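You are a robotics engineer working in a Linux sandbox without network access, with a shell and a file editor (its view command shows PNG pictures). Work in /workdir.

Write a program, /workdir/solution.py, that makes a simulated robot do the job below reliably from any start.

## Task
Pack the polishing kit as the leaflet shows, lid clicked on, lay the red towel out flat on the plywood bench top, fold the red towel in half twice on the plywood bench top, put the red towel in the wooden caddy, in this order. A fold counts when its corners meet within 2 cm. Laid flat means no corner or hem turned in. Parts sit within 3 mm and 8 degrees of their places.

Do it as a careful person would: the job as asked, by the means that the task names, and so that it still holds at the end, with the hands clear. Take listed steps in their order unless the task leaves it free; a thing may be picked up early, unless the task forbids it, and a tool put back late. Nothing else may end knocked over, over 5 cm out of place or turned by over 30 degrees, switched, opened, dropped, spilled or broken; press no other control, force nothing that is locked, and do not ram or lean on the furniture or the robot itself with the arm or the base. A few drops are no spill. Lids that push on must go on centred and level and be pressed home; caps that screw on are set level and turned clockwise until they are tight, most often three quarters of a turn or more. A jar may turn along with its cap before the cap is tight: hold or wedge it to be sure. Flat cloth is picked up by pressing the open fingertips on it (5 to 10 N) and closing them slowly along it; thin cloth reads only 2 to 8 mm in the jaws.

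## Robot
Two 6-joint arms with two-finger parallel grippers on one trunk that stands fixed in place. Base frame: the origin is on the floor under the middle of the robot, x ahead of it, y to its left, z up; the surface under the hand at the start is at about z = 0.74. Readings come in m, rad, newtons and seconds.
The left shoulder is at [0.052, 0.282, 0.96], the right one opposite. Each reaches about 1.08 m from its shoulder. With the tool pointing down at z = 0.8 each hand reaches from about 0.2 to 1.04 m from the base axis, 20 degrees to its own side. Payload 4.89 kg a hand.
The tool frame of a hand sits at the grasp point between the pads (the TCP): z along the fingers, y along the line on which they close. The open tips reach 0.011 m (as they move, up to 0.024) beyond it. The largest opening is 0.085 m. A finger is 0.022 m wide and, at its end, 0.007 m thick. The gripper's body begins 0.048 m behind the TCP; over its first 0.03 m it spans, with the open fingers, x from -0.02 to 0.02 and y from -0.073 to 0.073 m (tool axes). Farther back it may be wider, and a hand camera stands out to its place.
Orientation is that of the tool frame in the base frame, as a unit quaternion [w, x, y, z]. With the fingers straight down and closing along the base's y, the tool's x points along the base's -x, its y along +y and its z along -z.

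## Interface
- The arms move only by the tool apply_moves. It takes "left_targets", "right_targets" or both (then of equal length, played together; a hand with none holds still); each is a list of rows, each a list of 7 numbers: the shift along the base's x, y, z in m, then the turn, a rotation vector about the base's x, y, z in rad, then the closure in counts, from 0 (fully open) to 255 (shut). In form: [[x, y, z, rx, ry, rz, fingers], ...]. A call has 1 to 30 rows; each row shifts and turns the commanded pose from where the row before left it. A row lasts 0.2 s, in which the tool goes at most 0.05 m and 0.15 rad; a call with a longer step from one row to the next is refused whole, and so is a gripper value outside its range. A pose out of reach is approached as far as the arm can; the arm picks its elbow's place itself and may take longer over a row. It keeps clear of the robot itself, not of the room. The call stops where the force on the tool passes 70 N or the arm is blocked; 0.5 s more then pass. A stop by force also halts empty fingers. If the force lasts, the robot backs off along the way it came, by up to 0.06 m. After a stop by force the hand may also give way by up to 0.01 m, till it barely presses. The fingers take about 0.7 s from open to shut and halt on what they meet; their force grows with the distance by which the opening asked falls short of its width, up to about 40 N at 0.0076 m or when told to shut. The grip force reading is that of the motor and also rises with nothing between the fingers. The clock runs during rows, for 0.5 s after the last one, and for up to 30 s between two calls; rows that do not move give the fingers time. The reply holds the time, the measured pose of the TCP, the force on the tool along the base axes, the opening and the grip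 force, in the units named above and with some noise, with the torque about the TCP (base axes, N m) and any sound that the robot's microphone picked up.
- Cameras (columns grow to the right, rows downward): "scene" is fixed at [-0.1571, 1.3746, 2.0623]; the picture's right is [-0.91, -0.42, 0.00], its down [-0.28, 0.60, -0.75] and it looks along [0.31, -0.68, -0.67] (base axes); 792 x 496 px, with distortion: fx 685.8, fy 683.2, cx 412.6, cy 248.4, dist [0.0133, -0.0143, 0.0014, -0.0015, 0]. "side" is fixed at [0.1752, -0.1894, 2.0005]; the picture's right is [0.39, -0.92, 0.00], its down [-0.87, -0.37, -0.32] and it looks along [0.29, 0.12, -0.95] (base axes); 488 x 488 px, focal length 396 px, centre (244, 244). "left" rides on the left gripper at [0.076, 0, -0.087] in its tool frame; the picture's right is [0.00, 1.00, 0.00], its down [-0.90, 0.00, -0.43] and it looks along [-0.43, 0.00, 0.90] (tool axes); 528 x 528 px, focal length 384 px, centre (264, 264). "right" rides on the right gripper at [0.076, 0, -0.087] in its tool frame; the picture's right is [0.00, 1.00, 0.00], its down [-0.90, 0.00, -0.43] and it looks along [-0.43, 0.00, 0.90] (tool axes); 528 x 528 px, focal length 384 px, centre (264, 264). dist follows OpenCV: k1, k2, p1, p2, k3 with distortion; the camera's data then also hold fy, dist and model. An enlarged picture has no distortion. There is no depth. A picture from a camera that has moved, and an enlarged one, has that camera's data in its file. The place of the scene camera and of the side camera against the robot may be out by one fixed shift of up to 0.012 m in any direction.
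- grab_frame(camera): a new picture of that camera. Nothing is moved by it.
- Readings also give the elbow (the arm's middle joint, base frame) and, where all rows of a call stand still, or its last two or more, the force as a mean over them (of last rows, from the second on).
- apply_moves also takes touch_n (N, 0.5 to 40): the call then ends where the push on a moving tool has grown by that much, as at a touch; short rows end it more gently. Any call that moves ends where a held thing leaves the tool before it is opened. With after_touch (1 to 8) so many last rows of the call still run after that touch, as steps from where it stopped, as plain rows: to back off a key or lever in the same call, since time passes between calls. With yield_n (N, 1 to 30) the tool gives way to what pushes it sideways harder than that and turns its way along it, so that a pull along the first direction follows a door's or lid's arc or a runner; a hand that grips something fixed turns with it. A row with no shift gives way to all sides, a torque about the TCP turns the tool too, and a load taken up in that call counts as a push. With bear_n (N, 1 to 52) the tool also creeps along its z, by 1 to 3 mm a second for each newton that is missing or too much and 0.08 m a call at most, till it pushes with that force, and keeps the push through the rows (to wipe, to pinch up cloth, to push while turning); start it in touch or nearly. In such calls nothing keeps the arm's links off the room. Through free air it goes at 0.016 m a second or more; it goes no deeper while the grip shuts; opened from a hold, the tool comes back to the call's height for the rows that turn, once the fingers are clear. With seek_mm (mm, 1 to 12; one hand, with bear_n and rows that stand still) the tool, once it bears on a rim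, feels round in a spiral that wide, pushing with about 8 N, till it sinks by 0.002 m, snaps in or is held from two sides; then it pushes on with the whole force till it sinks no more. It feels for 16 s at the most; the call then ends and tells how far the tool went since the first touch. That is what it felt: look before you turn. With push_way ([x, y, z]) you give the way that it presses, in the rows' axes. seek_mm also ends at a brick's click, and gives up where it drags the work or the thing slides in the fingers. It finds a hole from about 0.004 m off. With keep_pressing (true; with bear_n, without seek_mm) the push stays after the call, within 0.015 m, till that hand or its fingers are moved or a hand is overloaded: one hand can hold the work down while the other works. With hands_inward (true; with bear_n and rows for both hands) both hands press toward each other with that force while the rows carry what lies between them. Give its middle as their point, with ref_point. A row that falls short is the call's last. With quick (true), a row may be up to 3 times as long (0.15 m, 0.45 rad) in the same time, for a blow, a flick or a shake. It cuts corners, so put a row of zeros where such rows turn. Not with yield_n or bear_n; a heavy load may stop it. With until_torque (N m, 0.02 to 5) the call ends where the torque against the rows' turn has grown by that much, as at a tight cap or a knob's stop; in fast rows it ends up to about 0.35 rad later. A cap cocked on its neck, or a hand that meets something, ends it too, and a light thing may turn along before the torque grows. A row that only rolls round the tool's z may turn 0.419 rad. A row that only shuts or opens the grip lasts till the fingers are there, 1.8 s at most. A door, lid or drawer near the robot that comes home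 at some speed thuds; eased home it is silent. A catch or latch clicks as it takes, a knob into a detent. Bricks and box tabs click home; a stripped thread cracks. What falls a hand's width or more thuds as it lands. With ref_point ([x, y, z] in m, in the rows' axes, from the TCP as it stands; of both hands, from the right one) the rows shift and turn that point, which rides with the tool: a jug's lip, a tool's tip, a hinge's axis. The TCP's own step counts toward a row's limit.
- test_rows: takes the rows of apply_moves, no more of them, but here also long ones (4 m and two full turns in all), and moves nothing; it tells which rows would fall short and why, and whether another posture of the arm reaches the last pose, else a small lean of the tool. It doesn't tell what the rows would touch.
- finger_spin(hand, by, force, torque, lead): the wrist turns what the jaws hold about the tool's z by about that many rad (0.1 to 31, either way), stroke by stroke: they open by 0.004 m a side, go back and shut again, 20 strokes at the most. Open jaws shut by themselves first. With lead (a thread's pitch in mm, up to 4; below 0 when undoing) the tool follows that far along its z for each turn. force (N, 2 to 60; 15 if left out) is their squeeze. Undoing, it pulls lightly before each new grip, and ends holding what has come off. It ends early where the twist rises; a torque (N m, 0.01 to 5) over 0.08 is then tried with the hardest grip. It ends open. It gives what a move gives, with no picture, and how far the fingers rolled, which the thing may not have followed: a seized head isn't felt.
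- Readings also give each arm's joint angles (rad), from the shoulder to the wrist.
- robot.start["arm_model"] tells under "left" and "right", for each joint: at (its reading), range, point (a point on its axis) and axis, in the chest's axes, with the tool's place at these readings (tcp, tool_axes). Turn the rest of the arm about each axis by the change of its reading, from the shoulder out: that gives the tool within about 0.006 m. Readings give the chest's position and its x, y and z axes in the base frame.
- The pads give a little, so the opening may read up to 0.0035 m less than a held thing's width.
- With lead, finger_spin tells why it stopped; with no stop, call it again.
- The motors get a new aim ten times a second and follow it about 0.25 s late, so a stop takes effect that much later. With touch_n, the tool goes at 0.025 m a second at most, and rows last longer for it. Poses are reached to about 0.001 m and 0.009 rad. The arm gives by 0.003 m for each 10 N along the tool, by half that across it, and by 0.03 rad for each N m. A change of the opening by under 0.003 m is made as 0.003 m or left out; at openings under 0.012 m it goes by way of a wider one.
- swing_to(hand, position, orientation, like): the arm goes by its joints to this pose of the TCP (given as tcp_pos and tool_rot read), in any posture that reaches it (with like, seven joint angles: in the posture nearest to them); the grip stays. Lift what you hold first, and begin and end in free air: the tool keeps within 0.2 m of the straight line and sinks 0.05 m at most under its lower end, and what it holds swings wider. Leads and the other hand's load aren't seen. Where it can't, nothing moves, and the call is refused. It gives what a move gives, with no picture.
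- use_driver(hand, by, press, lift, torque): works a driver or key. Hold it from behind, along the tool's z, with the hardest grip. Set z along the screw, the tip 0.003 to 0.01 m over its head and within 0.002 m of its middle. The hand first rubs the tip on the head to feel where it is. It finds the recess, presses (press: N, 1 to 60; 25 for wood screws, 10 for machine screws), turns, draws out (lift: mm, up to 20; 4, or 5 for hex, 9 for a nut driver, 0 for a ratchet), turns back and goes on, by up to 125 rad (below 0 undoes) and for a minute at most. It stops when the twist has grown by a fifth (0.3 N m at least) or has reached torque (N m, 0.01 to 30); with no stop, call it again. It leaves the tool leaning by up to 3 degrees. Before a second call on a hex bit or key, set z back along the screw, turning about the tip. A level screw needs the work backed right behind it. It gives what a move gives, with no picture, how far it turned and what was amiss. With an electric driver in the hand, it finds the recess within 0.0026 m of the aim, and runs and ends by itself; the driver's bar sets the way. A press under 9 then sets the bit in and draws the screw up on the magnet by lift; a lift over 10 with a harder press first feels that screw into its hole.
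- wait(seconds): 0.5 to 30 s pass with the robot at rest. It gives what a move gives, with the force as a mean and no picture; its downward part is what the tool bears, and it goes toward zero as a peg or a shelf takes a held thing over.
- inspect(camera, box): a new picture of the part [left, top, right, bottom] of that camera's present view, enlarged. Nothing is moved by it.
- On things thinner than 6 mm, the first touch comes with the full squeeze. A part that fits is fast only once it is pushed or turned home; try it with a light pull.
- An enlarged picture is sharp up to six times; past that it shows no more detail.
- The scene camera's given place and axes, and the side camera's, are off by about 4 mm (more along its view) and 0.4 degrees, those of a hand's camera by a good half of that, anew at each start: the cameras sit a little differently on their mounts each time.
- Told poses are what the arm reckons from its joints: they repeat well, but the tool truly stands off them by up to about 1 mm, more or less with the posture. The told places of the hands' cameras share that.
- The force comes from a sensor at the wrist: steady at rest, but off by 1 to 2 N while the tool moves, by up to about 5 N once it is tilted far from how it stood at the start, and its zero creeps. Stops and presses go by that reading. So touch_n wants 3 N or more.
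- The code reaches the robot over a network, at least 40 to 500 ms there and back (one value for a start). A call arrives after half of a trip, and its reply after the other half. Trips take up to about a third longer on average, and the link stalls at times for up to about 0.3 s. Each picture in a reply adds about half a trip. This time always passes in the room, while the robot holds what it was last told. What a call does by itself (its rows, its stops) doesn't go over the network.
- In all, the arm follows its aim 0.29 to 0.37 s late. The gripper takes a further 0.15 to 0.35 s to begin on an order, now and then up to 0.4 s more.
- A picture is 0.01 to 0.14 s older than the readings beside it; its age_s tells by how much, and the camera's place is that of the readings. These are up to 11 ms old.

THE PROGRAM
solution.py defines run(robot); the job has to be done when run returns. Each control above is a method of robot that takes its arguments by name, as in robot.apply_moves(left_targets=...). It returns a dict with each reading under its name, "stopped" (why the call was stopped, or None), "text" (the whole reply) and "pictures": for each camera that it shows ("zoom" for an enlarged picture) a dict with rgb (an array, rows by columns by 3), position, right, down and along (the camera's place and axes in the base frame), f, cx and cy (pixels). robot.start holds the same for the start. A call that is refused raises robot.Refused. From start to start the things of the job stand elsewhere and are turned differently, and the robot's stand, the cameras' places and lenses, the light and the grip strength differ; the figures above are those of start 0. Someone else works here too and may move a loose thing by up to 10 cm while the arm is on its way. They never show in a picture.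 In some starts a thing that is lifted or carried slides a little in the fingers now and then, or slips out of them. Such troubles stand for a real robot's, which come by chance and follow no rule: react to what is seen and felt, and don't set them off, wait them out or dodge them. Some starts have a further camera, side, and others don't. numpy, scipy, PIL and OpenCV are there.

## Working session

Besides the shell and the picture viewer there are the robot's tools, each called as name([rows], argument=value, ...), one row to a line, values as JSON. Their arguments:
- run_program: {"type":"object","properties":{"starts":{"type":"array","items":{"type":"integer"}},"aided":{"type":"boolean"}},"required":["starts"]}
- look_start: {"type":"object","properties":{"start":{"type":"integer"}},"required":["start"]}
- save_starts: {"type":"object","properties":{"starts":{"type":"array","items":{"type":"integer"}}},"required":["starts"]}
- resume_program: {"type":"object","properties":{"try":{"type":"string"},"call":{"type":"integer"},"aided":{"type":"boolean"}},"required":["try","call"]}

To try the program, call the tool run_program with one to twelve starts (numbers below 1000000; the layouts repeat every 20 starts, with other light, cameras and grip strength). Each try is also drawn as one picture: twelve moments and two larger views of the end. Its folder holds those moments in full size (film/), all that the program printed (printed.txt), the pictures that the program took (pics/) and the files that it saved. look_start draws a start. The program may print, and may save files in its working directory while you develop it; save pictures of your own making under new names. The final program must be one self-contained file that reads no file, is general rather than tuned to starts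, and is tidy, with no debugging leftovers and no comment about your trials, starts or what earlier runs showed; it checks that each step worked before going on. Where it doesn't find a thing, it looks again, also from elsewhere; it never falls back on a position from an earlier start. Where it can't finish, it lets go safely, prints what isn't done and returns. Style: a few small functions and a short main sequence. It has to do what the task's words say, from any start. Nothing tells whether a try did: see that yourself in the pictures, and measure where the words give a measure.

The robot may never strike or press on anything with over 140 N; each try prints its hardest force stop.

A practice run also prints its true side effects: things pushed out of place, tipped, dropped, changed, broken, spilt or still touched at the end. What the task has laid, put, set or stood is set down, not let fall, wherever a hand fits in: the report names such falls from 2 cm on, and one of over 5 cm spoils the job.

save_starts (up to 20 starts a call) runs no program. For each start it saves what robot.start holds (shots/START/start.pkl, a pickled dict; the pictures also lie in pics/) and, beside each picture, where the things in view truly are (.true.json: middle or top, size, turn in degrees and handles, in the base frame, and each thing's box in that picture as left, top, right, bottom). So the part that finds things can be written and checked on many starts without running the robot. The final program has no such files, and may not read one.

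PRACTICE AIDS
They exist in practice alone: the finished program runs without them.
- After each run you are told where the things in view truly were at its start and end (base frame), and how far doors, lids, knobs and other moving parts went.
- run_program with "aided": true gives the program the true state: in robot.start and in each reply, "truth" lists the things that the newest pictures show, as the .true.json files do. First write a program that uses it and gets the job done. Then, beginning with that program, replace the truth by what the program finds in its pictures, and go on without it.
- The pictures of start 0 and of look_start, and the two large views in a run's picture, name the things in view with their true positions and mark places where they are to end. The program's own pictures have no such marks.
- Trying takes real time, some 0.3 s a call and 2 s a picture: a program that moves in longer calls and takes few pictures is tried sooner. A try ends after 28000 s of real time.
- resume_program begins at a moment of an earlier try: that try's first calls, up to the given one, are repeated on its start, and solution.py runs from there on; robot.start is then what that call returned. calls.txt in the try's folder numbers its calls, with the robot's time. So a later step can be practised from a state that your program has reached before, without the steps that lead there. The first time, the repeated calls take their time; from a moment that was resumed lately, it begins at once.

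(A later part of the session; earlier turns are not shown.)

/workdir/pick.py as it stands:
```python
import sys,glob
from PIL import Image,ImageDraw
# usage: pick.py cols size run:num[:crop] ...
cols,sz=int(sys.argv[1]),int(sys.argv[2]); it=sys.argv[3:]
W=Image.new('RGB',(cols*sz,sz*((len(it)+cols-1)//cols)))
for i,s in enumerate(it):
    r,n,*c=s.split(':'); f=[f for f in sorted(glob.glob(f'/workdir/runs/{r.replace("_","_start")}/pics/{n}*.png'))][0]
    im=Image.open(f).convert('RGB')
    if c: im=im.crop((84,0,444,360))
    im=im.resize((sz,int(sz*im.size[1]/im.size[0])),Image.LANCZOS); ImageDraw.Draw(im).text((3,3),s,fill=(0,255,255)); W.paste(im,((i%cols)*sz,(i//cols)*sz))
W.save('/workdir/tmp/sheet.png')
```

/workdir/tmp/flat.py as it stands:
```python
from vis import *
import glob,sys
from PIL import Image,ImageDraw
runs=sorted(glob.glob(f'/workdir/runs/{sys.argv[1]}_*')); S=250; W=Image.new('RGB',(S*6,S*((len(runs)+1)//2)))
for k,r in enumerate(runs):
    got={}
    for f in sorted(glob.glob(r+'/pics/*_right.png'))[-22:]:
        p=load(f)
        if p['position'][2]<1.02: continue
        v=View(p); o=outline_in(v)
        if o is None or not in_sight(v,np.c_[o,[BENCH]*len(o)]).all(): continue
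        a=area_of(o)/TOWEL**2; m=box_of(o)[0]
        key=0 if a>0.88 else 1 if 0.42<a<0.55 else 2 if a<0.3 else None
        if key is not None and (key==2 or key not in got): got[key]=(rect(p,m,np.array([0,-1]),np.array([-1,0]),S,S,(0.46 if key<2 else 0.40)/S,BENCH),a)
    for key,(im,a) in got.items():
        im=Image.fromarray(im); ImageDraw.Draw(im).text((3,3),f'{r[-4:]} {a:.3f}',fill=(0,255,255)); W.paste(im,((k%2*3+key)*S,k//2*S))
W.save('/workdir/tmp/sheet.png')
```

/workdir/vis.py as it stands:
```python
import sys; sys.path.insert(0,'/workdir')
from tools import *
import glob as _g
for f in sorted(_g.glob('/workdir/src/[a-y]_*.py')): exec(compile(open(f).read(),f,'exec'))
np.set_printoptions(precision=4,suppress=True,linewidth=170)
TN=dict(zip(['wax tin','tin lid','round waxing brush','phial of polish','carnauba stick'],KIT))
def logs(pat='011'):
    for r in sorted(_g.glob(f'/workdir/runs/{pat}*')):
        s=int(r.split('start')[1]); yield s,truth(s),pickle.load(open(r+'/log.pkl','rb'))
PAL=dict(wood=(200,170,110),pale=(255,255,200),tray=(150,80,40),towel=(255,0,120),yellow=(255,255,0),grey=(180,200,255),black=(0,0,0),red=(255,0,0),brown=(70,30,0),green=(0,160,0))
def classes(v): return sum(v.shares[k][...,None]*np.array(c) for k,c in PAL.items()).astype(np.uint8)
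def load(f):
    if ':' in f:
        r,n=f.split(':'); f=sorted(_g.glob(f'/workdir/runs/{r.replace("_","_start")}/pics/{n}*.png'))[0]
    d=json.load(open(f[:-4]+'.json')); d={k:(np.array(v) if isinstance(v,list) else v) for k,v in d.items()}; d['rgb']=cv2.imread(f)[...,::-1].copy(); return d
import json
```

run_program(starts=[1049,1050,1051,1052,1053,1054,1055,1056,1057,1058])

```text
start 1049: the program ran to its end; ended at 613 s after 285 calls; force stops 0; side effects: none; picture: runs/126_start1049/film.png
truly, at the start (base frame, m): wooden caddy middle [0.824, -0.503, 0.755], turned 8.0 degrees; wax tin middle [0.898, -0.139, 0.755], turned 18.0 degrees; round waxing brush middle [0.986, -0.274, 0.776], turned -80.0 degrees; phial of polish middle [0.831, -0.218, 0.776], turned -137.0 degrees; carnauba stick middle [0.74, -0.26, 0.765], turned 18.0 degrees; tin lid middle [0.795, -0.093, 0.745], turned -3.0 degrees; red towel middle [0.753, 0.137, 0.744], its own corners [[0.709, 0.117, 0.742], [0.581, -0.015, 0.741], [0.761, 0.179, 0.742], [0.935, 0.28, 0.741]], 68% lying open; plywood bench top top [0.89, -0.085, 0.74], turned -90.0 degrees; wooden caddy top [0.829, -0.54, 0.745], turned 8.0 degrees
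truly, at the end (base frame, m): wooden caddy middle [0.823, -0.503, 0.755], turned 8.0 degrees; wax tin middle [0.733, -0.402, 0.767], turned 19.0 degrees; round waxing brush middle [0.794, -0.393, 0.788], turned -80.0 degrees; phial of polish middle [0.849, -0.386, 0.788], turned -137.0 degrees; carnauba stick middle [0.896, -0.379, 0.777], turned 18.0 degrees; tin lid middle [0.733, -0.402, 0.779], turned -3.0 degrees; red towel middle [0.837, -0.533, 0.749], its own corners [[0.914, -0.608, 0.75], [0.915, -0.607, 0.748], [0.916, -0.609, 0.746], [0.914, -0.601, 0.754]], 26% lying open; plywood bench top top [0.89, -0.085, 0.74], turned -90.0 degrees; wooden caddy top [0.828, -0.539, 0.745], turned 8.0 degrees

start 1050: the program ran to its end; ended at 607 s after 309 calls; force stops 0; side effects: none; picture: runs/126_start1050/film.png
truly, at the start (base frame, m): wooden caddy middle [0.634, -0.356, 0.755], turned 8.0 degrees; wax tin middle [0.715, -0.032, 0.755], turned 105.0 degrees; round waxing brush middle [0.514, -0.144, 0.776], turned 138.0 degrees; phial of polish middle [0.372, 0.093, 0.776], turned 69.0 degrees; carnauba stick middle [0.446, -0.052, 0.765], turned 125.0 degrees; tin lid middle [0.661, -0.138, 0.745], turned 99.0 degrees; red towel middle [0.558, 0.226, 0.744], its own corners [[0.532, 0.184, 0.742], [0.494, 0.005, 0.741], [0.543, 0.265, 0.742], [0.636, 0.444, 0.741]], 68% lying open; plywood bench top top [0.69, 0.015, 0.74], turned -90.0 degrees; wooden caddy top [0.639, -0.392, 0.745], turned 8.0 degrees
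truly, at the end (base frame, m): wooden caddy middle [0.634, -0.356, 0.755], turned 8.0 degrees; wax tin middle [0.543, -0.255, 0.767], turned 105.0 degrees; round waxing brush middle [0.604, -0.247, 0.788], turned 138.0 degrees; phial of polish middle [0.659, -0.239, 0.788], turned 69.0 degrees; carnauba stick middle [0.707, -0.233, 0.777], turned 125.0 degrees; tin lid middle [0.543, -0.255, 0.779], turned 167.0 degrees; red towel middle [0.65, -0.387, 0.75], its own corners [[0.723, -0.465, 0.749], [0.726, -0.462, 0.748], [0.727, -0.463, 0.746], [0.724, -0.463, 0.751]], 26% lying open; plywood bench top top [0.69, 0.015, 0.74], turned -90.0 degrees; wooden caddy top [0.639, -0.392, 0.745], turned 8.0 degrees

start 1051: the program ran to its end; ended at 634 s after 309 calls; force stops 0; side effects: none; picture: runs/126_start1051/film.png
truly, at the start (base frame, m): wooden caddy middle [0.684, -0.364, 0.755], turned -31.0 degrees; wax tin middle [0.761, -0.022, 0.755], turned -90.0 degrees; round waxing brush middle [0.59, -0.049, 0.776], turned 129.0 degrees; phial of polish middle [0.5, -0.086, 0.776], turned -31.0 degrees; carnauba stick middle [0.521, -0.033, 0.765], turned -73.0 degrees; tin lid middle [0.789, -0.106, 0.745], turned 138.0 degrees; red towel middle [0.668, 0.24, 0.744], its own corners [[0.622, 0.222, 0.742], [0.485, 0.099, 0.741], [0.678, 0.28, 0.742], [0.858, 0.37, 0.741]], 68% lying open; plywood bench top top [0.79, 0.015, 0.74], turned -90.0 degrees; wooden caddy top [0.665, -0.395, 0.745], turned -31.0 degrees; leaflet middle [1.024, -0.179, 0.873], turned -89.0 degrees
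truly, at the end (base frame, m): wooden caddy middle [0.684, -0.363, 0.755], turned -31.0 degrees; wax tin middle [0.675, -0.227, 0.767], turned -78.0 degrees; round waxing brush middle [0.729, -0.259, 0.788], turned 117.0 degrees; phial of polish middle [0.776, -0.287, 0.788], turned -77.0 degrees; carnauba stick middle [0.818, -0.312, 0.777], turned -96.0 degrees; tin lid middle [0.675, -0.227, 0.779], turned 136.0 degrees; red towel middle [0.665, -0.39, 0.749], its own corners [[0.776, -0.368, 0.748], [0.77, -0.366, 0.747], [0.77, -0.369, 0.746], [0.77, -0.367, 0.752]], 26% lying open; plywood bench top top [0.79, 0.015, 0.74], turned -90.0 degrees; wooden caddy top [0.665, -0.395, 0.745], turned -31.0 degrees

start 1052: the program ran to its end; ended at 732 s after 299 calls; force stops 0; side effects: none; picture: runs/126_start1052/film.png
truly, at the start (base frame, m): wooden caddy middle [0.763, -0.422, 0.755], turned -11.0 degrees; wax tin middle [0.854, -0.156, 0.755], turned 84.0 degrees; round waxing brush middle [0.613, -0.146, 0.776], turned -63.0 degrees; phial of polish middle [0.722, -0.199, 0.776], turned -74.0 degrees; carnauba stick middle [0.787, -0.037, 0.765], turned 78.0 degrees; tin lid middle [0.703, -0.064, 0.745], turned -180.0 degrees; red towel middle [0.733, 0.164, 0.744], its own corners [[0.695, 0.133, 0.742], [0.604, -0.027, 0.741], [0.73, 0.206, 0.742], [0.874, 0.348, 0.741]], 68% lying open; plywood bench top top [0.84, -0.035, 0.74], turned -90.0 degrees; wooden caddy top [0.756, -0.458, 0.745], turned -11.0 degrees
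truly, at the end (base frame, m): wooden caddy middle [0.763, -0.421, 0.755], turned -11.0 degrees; wax tin middle [0.71, -0.296, 0.767], turned 83.0 degrees; round waxing brush middle [0.771, -0.308, 0.788], turned -63.0 degrees; phial of polish middle [0.825, -0.319, 0.788], turned -74.0 degrees; carnauba stick middle [0.872, -0.328, 0.777], turned 78.0 degrees; tin lid middle [0.71, -0.296, 0.78], turned 180.0 degrees; red towel middle [0.752, -0.458, 0.748], its own corners [[0.661, -0.515, 0.75], [0.659, -0.516, 0.747], [0.656, -0.511, 0.746], [0.667, -0.518, 0.752]], 26% lying open; plywood bench top top [0.84, -0.035, 0.74], turned -90.0 degrees; wooden caddy top [0.756, -0.458, 0.745], turned -11.0 degrees

start 1053: the program ran to its end; ended at 574 s after 289 calls; force stops 0; side effects: none; picture: runs/126_start1053/film.png
truly, at the start (base frame, m): wooden caddy middle [0.678, -0.313, 0.755], turned -90.0 degrees; wax tin middle [0.824, -0.116, 0.755], turned -46.0 degrees; round waxing brush middle [0.561, -0.14, 0.776], turned -112.0 degrees; phial of polish middle [0.627, -0.086, 0.776], turned 107.0 degrees; carnauba stick middle [0.667, -0.155, 0.765], turned 68.0 degrees; tin lid middle [0.721, -0.086, 0.745], turned 87.0 degrees; red towel middle [0.69, 0.194, 0.744], its own corners [[0.659, 0.155, 0.742], [0.603, -0.019, 0.741], [0.678, 0.234, 0.742], [0.789, 0.402, 0.741]], 68% lying open; plywood bench top top [0.84, -0.035, 0.74], turned -90.0 degrees; wooden caddy top [0.641, -0.313, 0.745], turned -90.0 degrees; leaflet middle [0.997, -0.235, 0.873], turned -97.0 degrees
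truly, at the end (base frame, m): wooden caddy middle [0.677, -0.312, 0.755], turned -90.0 degrees; wax tin middle [0.789, -0.234, 0.767], turned -47.0 degrees; round waxing brush middle [0.789, -0.297, 0.788], turned 133.0 degrees; phial of polish middle [0.789, -0.352, 0.788], turned 26.0 degrees; carnauba stick middle [0.79, -0.4, 0.777], turned 67.0 degrees; tin lid middle [0.789, -0.234, 0.779], turned 87.0 degrees; red towel middle [0.639, -0.314, 0.749], its own corners [[0.717, -0.235, 0.749], [0.717, -0.244, 0.748], [0.717, -0.236, 0.746], [0.709, -0.233, 0.751]], 26% lying open; plywood bench top top [0.84, -0.035, 0.74], turned -90.0 degrees; wooden caddy top [0.64, -0.313, 0.745], turned -90.0 degrees

start 1054: the program ran to its end; ended at 660 s after 320 calls; force stops 0; side effects: none; picture: runs/126_start1054/film.png
truly, at the start (base frame, m): wooden caddy middle [0.575, -0.339, 0.755], turned -116.0 degrees; wax tin middle [0.695, -0.104, 0.755], turned 71.0 degrees; round waxing brush middle [0.612, 0.008, 0.776], turned -165.0 degrees; phial of polish middle [0.433, -0.056, 0.776], turned 111.0 degrees; carnauba stick middle [0.388, 0.11, 0.765], turned 179.0 degrees; tin lid middle [0.568, -0.09, 0.745], turned -49.0 degrees; red towel middle [0.577, 0.262, 0.744], its own corners [[0.533, 0.242, 0.742], [0.403, 0.112, 0.741], [0.586, 0.303, 0.742], [0.761, 0.402, 0.741]], 68% lying open; plywood bench top top [0.69, 0.015, 0.74], turned -90.0 degrees; wooden caddy top [0.542, -0.323, 0.745], turned -116.0 degrees
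truly, at the end (base frame, m): wooden caddy middle [0.575, -0.339, 0.755], turned -116.0 degrees; wax tin middle [0.71, -0.32, 0.767], turned 71.0 degrees; round waxing brush middle [0.681, -0.377, 0.788], turned -120.0 degrees; phial of polish middle [0.657, -0.426, 0.788], turned 180.0 degrees; carnauba stick middle [0.636, -0.469, 0.777], turned -113.0 degrees; tin lid middle [0.71, -0.32, 0.779], turned -49.0 degrees; red towel middle [0.543, -0.322, 0.748], its own corners [[0.649, -0.288, 0.749], [0.647, -0.288, 0.748], [0.646, -0.293, 0.746], [0.644, -0.282, 0.751]], 27% lying open; plywood bench top top [0.69, 0.015, 0.74], turned -90.0 degrees; wooden caddy top [0.542, -0.323, 0.745], turned -116.0 degrees

start 1055: the program ran to its end; ended at 628 s after 303 calls; force stops 0; side effects: none; picture: runs/126_start1055/film.png
truly, at the start (base frame, m): wooden caddy middle [0.723, -0.358, 0.755], turned -103.0 degrees; wax tin middle [0.846, -0.157, 0.755], turned 164.0 degrees; round waxing brush middle [0.76, -0.033, 0.776], turned 125.0 degrees; phial of polish middle [0.642, -0.089, 0.776], turned 41.0 degrees; carnauba stick middle [0.584, -0.157, 0.765], turned 52.0 degrees; tin lid middle [0.749, -0.114, 0.745], turned -14.0 degrees; red towel middle [0.735, 0.185, 0.744], its own corners [[0.7, 0.151, 0.742], [0.624, -0.017, 0.741], [0.728, 0.226, 0.742], [0.858, 0.381, 0.741]], 68% lying open; plywood bench top top [0.84, -0.035, 0.74], turned -90.0 degrees; wooden caddy top [0.687, -0.35, 0.745], turned -103.0 degrees
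truly, at the end (base frame, m): wooden caddy middle [0.723, -0.358, 0.755], turned -103.0 degrees; wax tin middle [0.85, -0.309, 0.767], turned 164.0 degrees; round waxing brush middle [0.835, -0.371, 0.788], turned -166.0 degrees; phial of polish middle [0.823, -0.424, 0.788], turned 109.0 degrees; carnauba stick middle [0.812, -0.47, 0.777], turned -17.0 degrees; tin lid middle [0.85, -0.309, 0.779], turned -60.0 degrees; red towel middle [0.683, -0.349, 0.749], its own corners [[0.779, -0.294, 0.75], [0.779, -0.298, 0.748], [0.783, -0.298, 0.746], [0.772, -0.293, 0.754]], 26% lying open; plywood bench top top [0.84, -0.035, 0.74], turned -90.0 degrees; wooden caddy top [0.687, -0.35, 0.745], turned -103.0 degrees

start 1056: the program ran to its end; ended at 639 s after 297 calls; force stops 0; side effects: none; picture: runs/126_start1056/film.png
truly, at the start (base frame, m): wooden caddy middle [0.583, -0.327, 0.755], turned -122.0 degrees; wax tin middle [0.688, -0.065, 0.755], turned -87.0 degrees; round waxing brush middle [0.526, -0.062, 0.776], turned 159.0 degrees; phial of polish middle [0.644, 0.078, 0.776], turned 157.0 degrees; carnauba stick middle [0.375, -0.044, 0.765], turned -132.0 degrees; tin lid middle [0.604, -0.084, 0.745], turned 119.0 degrees; red towel middle [0.553, 0.244, 0.744], its own corners [[0.521, 0.206, 0.742], [0.461, 0.032, 0.741], [0.542, 0.284, 0.742], [0.657, 0.45, 0.741]], 68% lying open; plywood bench top top [0.69, 0.015, 0.74], turned -90.0 degrees; wooden caddy top [0.551, -0.307, 0.745], turned -122.0 degrees; leaflet middle [0.898, -0.193, 0.873], turned -92.0 degrees
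truly, at the end (base frame, m): wooden caddy middle [0.583, -0.327, 0.755], turned -122.0 degrees; wax tin middle [0.719, -0.322, 0.767], turned -87.0 degrees; round waxing brush middle [0.684, -0.375, 0.788], turned -155.0 degrees; phial of polish middle [0.655, -0.422, 0.788], turned -145.0 degrees; carnauba stick middle [0.63, -0.462, 0.777], turned -74.0 degrees; tin lid middle [0.719, -0.322, 0.779], turned 119.0 degrees; red towel middle [0.551, -0.309, 0.749], its own corners [[0.659, -0.283, 0.749], [0.659, -0.286, 0.748], [0.657, -0.293, 0.746], [0.654, -0.279, 0.751]], 26% lying open; plywood bench top top [0.69, 0.015, 0.74], turned -90.0 degrees; wooden caddy top [0.552, -0.307, 0.745], turned -122.0 degrees

start 1057: the program ran to its end; ended at 643 s after 298 calls; force stops 0; side effects: none; picture: runs/126_start1057/film.png
truly, at the start (base frame, m): wooden caddy middle [0.683, -0.376, 0.755], turned 18.0 degrees; wax tin middle [0.778, -0.049, 0.755], turned -3.0 degrees; round waxing brush middle [0.584, -0.07, 0.776], turned -38.0 degrees; phial of polish middle [0.485, -0.049, 0.776], turned -170.0 degrees; carnauba stick middle [0.6, -0.148, 0.765], turned -24.0 degrees; tin lid middle [0.693, -0.005, 0.745], turned 99.0 degrees; red towel middle [0.629, 0.244, 0.744], its own corners [[0.595, 0.209, 0.742], [0.524, 0.039, 0.741], [0.621, 0.285, 0.742], [0.746, 0.443, 0.741]], 68% lying open; plywood bench top top [0.79, 0.015, 0.74], turned -90.0 degrees; wooden caddy top [0.694, -0.411, 0.745], turned 18.0 degrees; leaflet middle [1.02, -0.098, 0.873], turned -91.0 degrees
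truly, at the end (base frame, m): wooden caddy middle [0.683, -0.376, 0.755], turned 18.0 degrees; wax tin middle [0.576, -0.293, 0.767], turned -3.0 degrees; round waxing brush middle [0.635, -0.274, 0.788], turned -27.0 degrees; phial of polish middle [0.688, -0.257, 0.788], turned -169.0 degrees; carnauba stick middle [0.733, -0.242, 0.777], turned -13.0 degrees; tin lid middle [0.576, -0.293, 0.779], turned 99.0 degrees; red towel middle [0.7, -0.409, 0.749], its own corners [[0.795, -0.464, 0.75], [0.795, -0.463, 0.748], [0.794, -0.464, 0.746], [0.793, -0.46, 0.753]], 26% lying open; plywood bench top top [0.79, 0.015, 0.74], turned -90.0 degrees; wooden caddy top [0.694, -0.411, 0.745], turned 18.0 degrees

start 1058: the program ran to its end; ended at 675 s after 329 calls; force stops 0; side effects: none; picture: runs/126_start1058/film.png
truly, at the start (base frame, m): wooden caddy middle [0.805, -0.443, 0.755], turned 3.0 degrees; wax tin middle [0.924, -0.167, 0.755], turned 14.0 degrees; round waxing brush middle [0.576, 0.003, 0.777], turned 155.0 degrees; phial of polish middle [0.798, -0.087, 0.776], turned -38.0 degrees; carnauba stick middle [0.703, -0.177, 0.765], turned 173.0 degrees; tin lid middle [0.823, -0.211, 0.745], turned -101.0 degrees; red towel middle [0.753, 0.157, 0.744], its own corners [[0.71, 0.135, 0.742], [0.585, -0.003, 0.741], [0.759, 0.199, 0.742], [0.929, 0.307, 0.741]], 67% lying open; plywood bench top top [0.89, -0.085, 0.74], turned -90.0 degrees; wooden caddy top [0.807, -0.48, 0.745], turned 3.0 degrees
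truly, at the end (base frame, m): wooden caddy middle [0.805, -0.442, 0.755], turned 3.0 degrees; wax tin middle [0.722, -0.334, 0.767], turned 15.0 degrees; round waxing brush middle [0.785, -0.331, 0.788], turned 179.0 degrees; phial of polish middle [0.839, -0.328, 0.788], turned -15.0 degrees; carnauba stick middle [0.887, -0.325, 0.777], turned -152.0 degrees; tin lid middle [0.722, -0.334, 0.779], turned -67.0 degrees; red towel middle [0.809, -0.479, 0.748], its own corners [[0.73, -0.556, 0.75], [0.731, -0.558, 0.748], [0.732, -0.555, 0.746], [0.737, -0.555, 0.755]], 26% lying open; plywood bench top top [0.89, -0.085, 0.74], turned -90.0 degrees; wooden caddy top [0.807, -0.479, 0.745], turned 3.0 degrees
Trying again: the brush is not where it was
Trying again: the brush is not where it was
Trying again: the brush is not where it was
Trying again: the brush is not where it was
```

```bash
cd /workdir && ./py tmp/hem.py 126 && ./py tmp/flat.py 126 && cp tmp/sheet.png tmp/sheet2.png && L=$(ls runs/126_start1058/pics | grep right.png | cut -c1-3 | awk '$1>70' | head -25 | sed 's/^/126_1058:/' | tr '\n' ' '); python pick.py 5 300 $L
```

```text
/126_start1049 5 0.916/21/8 0.948/7/1 0.948/6/2 [1.62 1.59 1.59 1.55]
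/126_start1050 4 0.377/37/10 0.946/7/2 0.959/7/2 [1.53 1.59 1.66 1.55]
/126_start1051 5 0.941/7/2 0.951/6/2 0.953/7/2 [1.62 1.57 1.62 1.55]
/126_start1052 6 0.938/6/2 0.932/6/1 0.950/5/1 [1.53 1.57 1.68 1.62]
/126_start1053 5 0.903/21/5 0.929/17/5 0.954/6/2 [1.64 1.57 1.5  1.53]
/126_start1054 6 0.947/6/2 0.937/5/1 0.952/5/2 [1.55 1.53 1.68 1.59]
/126_start1055 5 0.930/8/3 0.949/8/2 0.949/7/2 [1.55 1.57 1.55 1.53]
/126_start1056 4 0.382/41/9 0.936/16/6 0.962/6/2 [1.59 1.53 1.64 1.59]
/126_start1057 4 0.377/38/9 0.949/8/2 0.957/7/2 [1.64 1.57 1.5  1.53]
/126_start1058 4 0.378/38/9 0.932/13/3 0.953/6/2 [1.57 1.55 1.68 1.62]
```

View /workdir/tmp/sheet2.png

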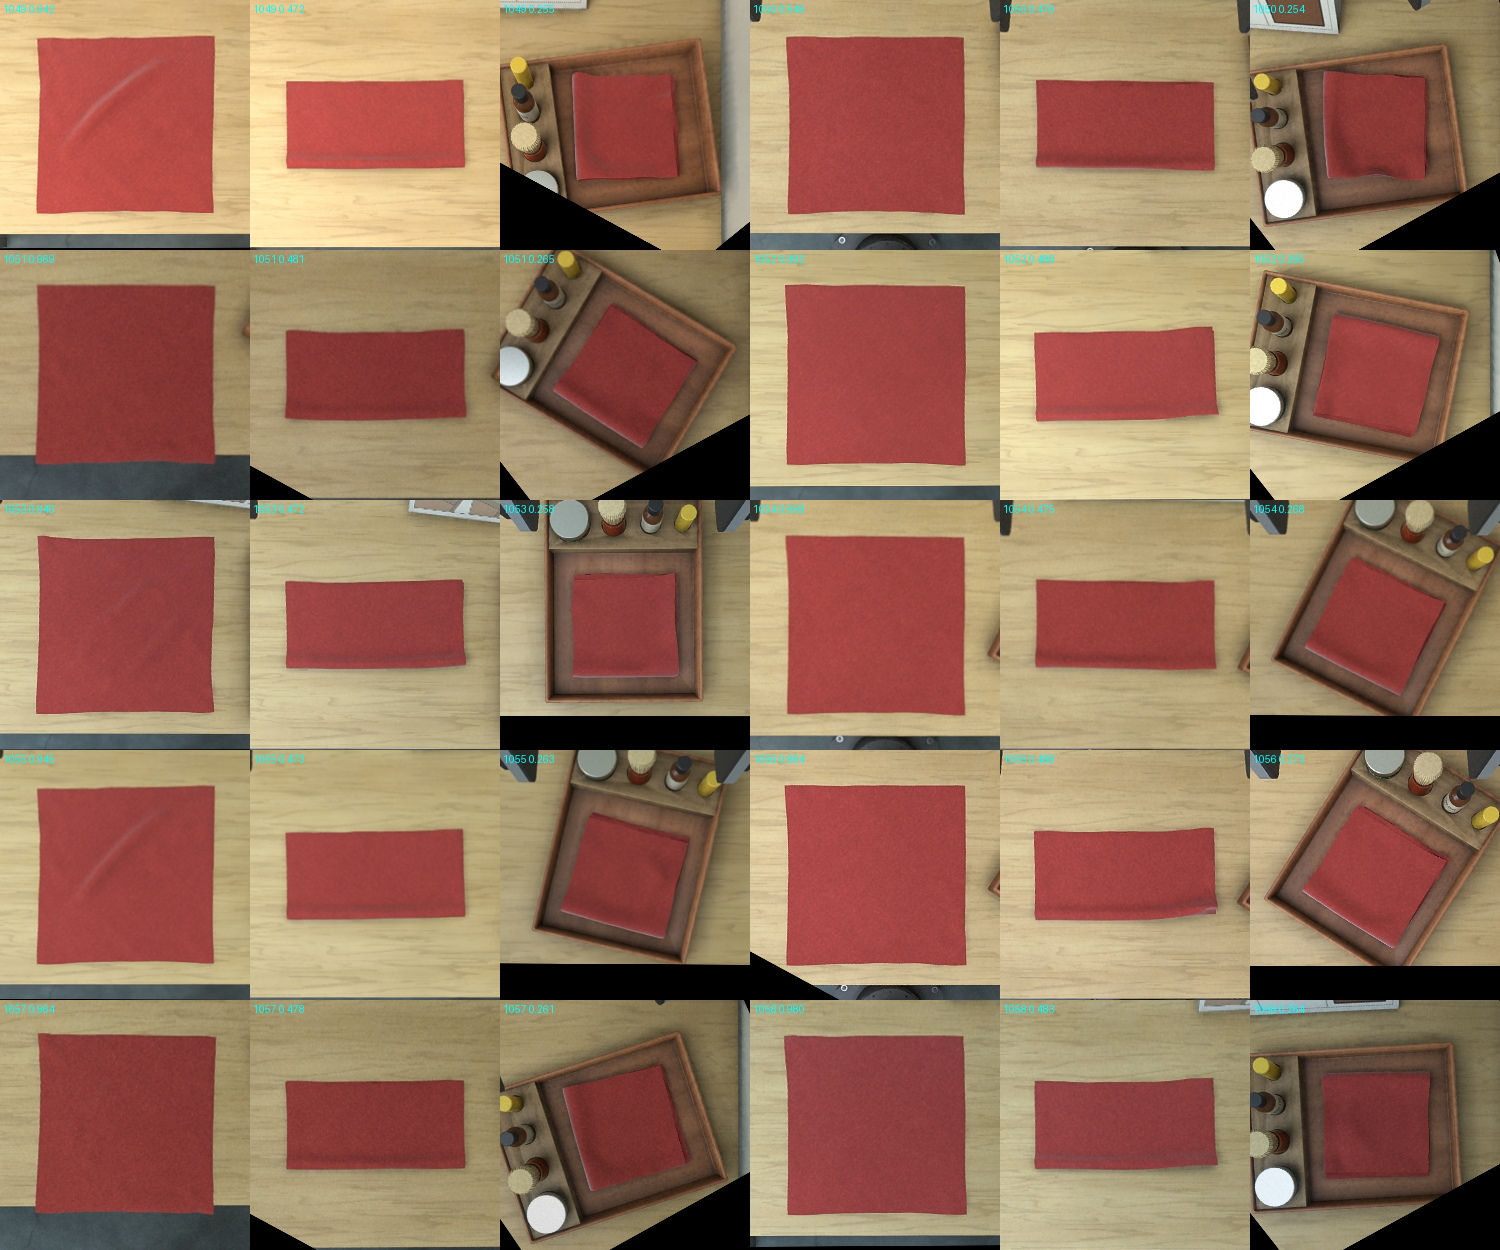

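View /workdir/tmp/sheet.png

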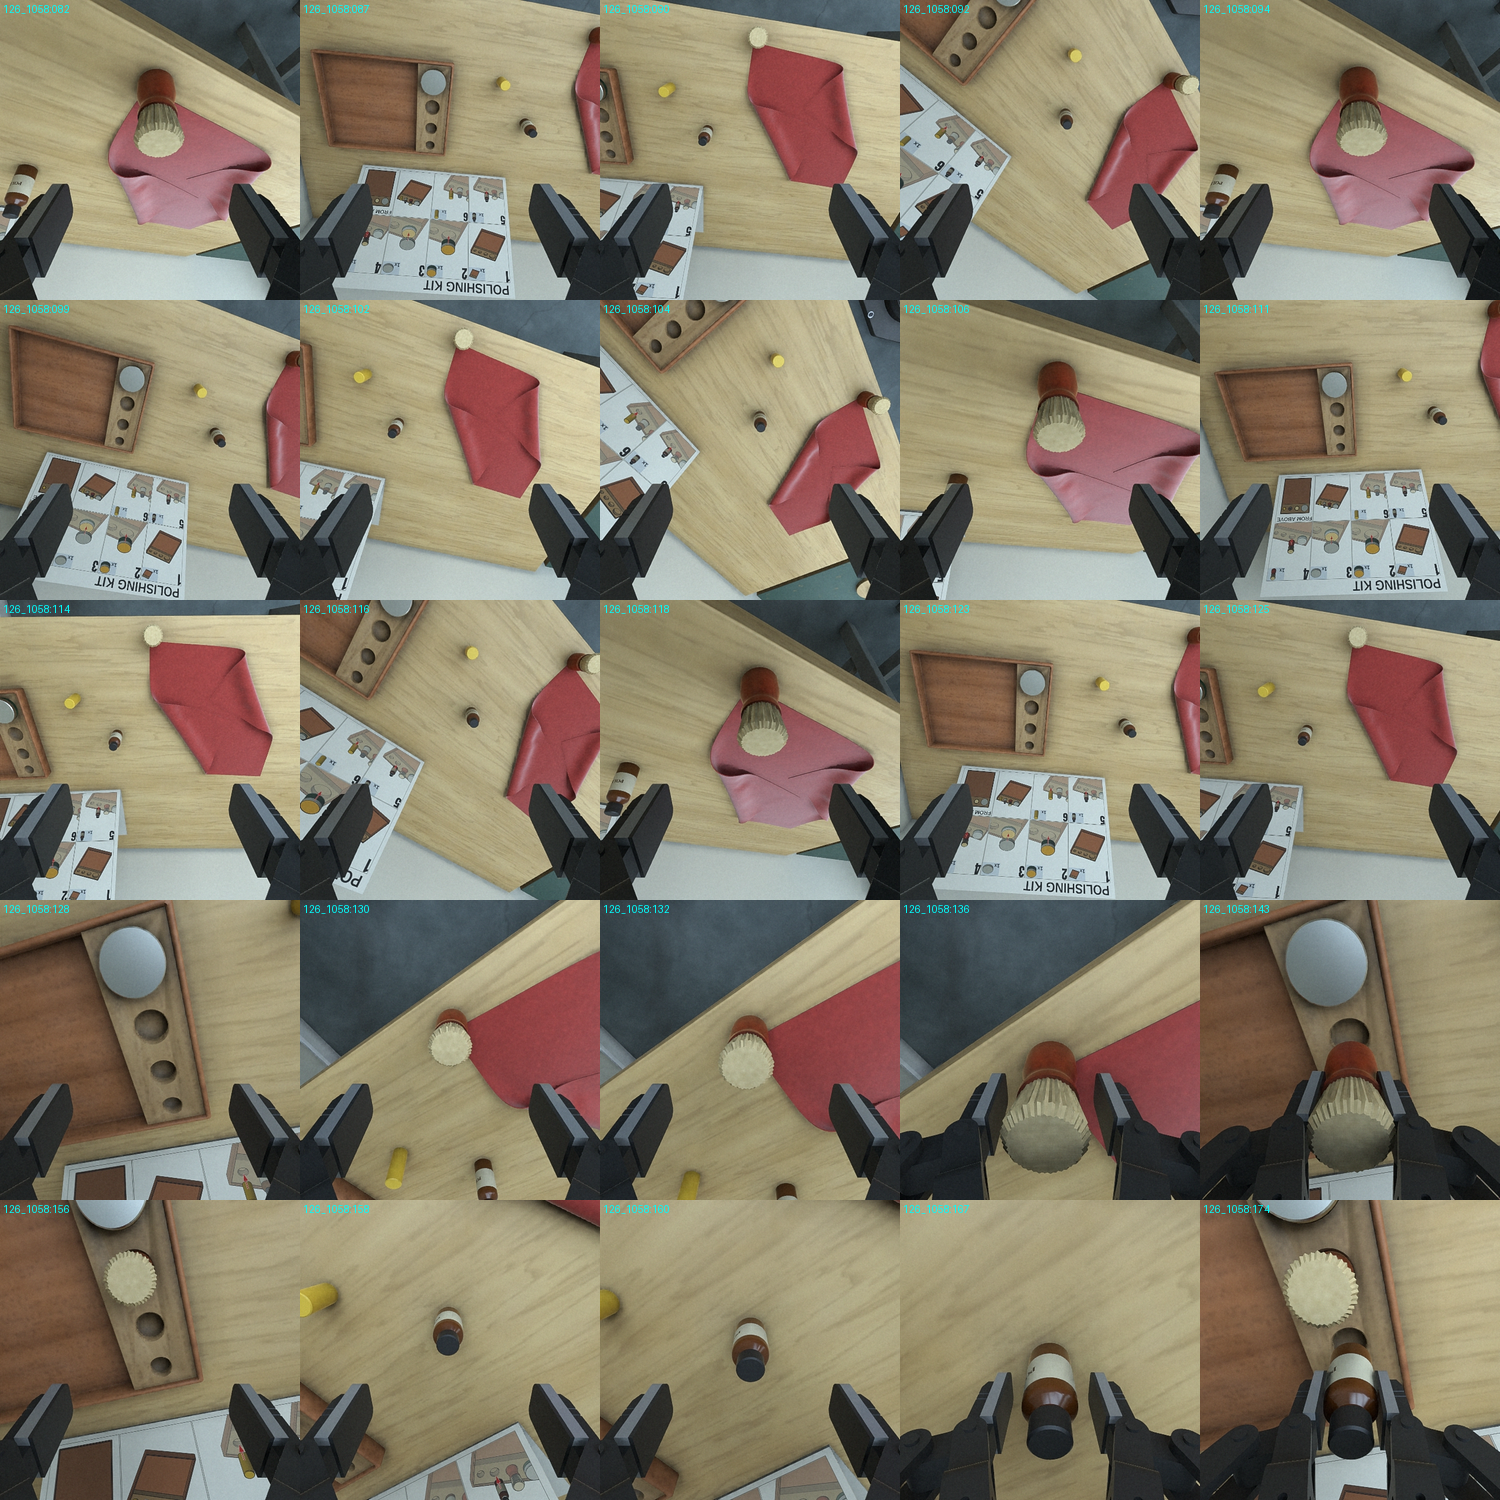

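```bash
cd /workdir && cmp solution.py solution_124.py && echo "same as validated build" && wc -l solution.py && python -m py_compile solution.py && echo compiles && grep -nE "open\(|pickle|np\.load|imread|imwrite|truth|#D" solution.py | head; sed -n 1,30p solution.py; tail -45 solution.py
```

```text
same as validated build
1605 solution.py
compiles
"""Pack the polishing kit, spread the red towel, fold it twice and lay it in the caddy.

A pose is [x, y, z, yaw, pitch, roll] of a TCP in the base frame; at zero angles the fingers point
down and close along y. Lengths are in metres, angles in radians.
"""
from dataclasses import dataclass, field
from itertools import product

import cv2
import numpy as np
from scipy import ndimage
from scipy.optimize import least_squares
from scipy.spatial.transform import Rotation

LEFT, RIGHT = HANDS = ("left", "right")
SIDE, OTHER = {LEFT: 1, RIGHT: -1}, {LEFT: RIGHT, RIGHT: LEFT}
DOWN = Rotation.from_quat([0, 1, 0, 0])
UP = np.array([0.0, 0.0, 1.0])
AHEAD, ASIDE = np.eye(2)
BENCH = 0.74
OPEN = 0.085
LENS = np.array([0.076, 0.0, -0.087])       # hand camera, in the tool frame
PARKED = {LEFT: (0.36, 0.46, 1.05, 0, 0, 0), RIGHT: (0.40, -0.30, 1.05, 0, 0, 0)}


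class Trouble(Exception):
    """A step did not work."""


# ---------------------------------------------------------------- geometry
        except Trouble as trouble:
            if setbacks == 2:
                raise
            print("Trying again:", trouble)
            clear_hands(job)


def clear_hands(job):
    """Set down what the hands hold of the towel, and take them out of the way."""
    arms = job.arms
    holding = [hand for hand in HANDS if 0.0006 < arms.width(hand) < 0.012 and arms.asked[hand] == 0]
    if holding:
        arms.move({hand: [np.r_[max(arms.pose(hand)[0], job.room.front + 0.05), arms.pose(hand)[1], BENCH + 0.07,
                                arms.pose(hand)[3:]]] for hand in holding}, step=0.012, touch_n=8)
        arms.jaws(holding, 0.04, rows=4)
    arms.park(*HANDS)


def lay_flat(job):
    persist(job, spread)


def fold_twice(job):
    """After each fold, the towel is turned so that the side to be taken next faces the robot."""
    for folds, angle in enumerate((0.5 * np.pi, 0.75 * np.pi)):
        persist(job, fold, folds)
        persist(job, turn_towel, folds + 1, angle)


def put_in_caddy(job):
    persist(job, stow)
    check_tray(job)


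def run(robot):
    job = Job(robot)
    steps = {"pack the kit": pack_kit, "lay the towel flat": lay_flat,
             "fold the towel twice": fold_twice, "put the towel in the caddy": put_in_caddy}
    for done, step in enumerate(steps.values()):
        try:
            step(job)
        except Exception as trouble:        # whatever it was, the hands must still let go
            print(f"Stopped: {trouble}. Not done: " + "; ".join(list(steps)[done:]))
            break
    clear_hands(job)
```

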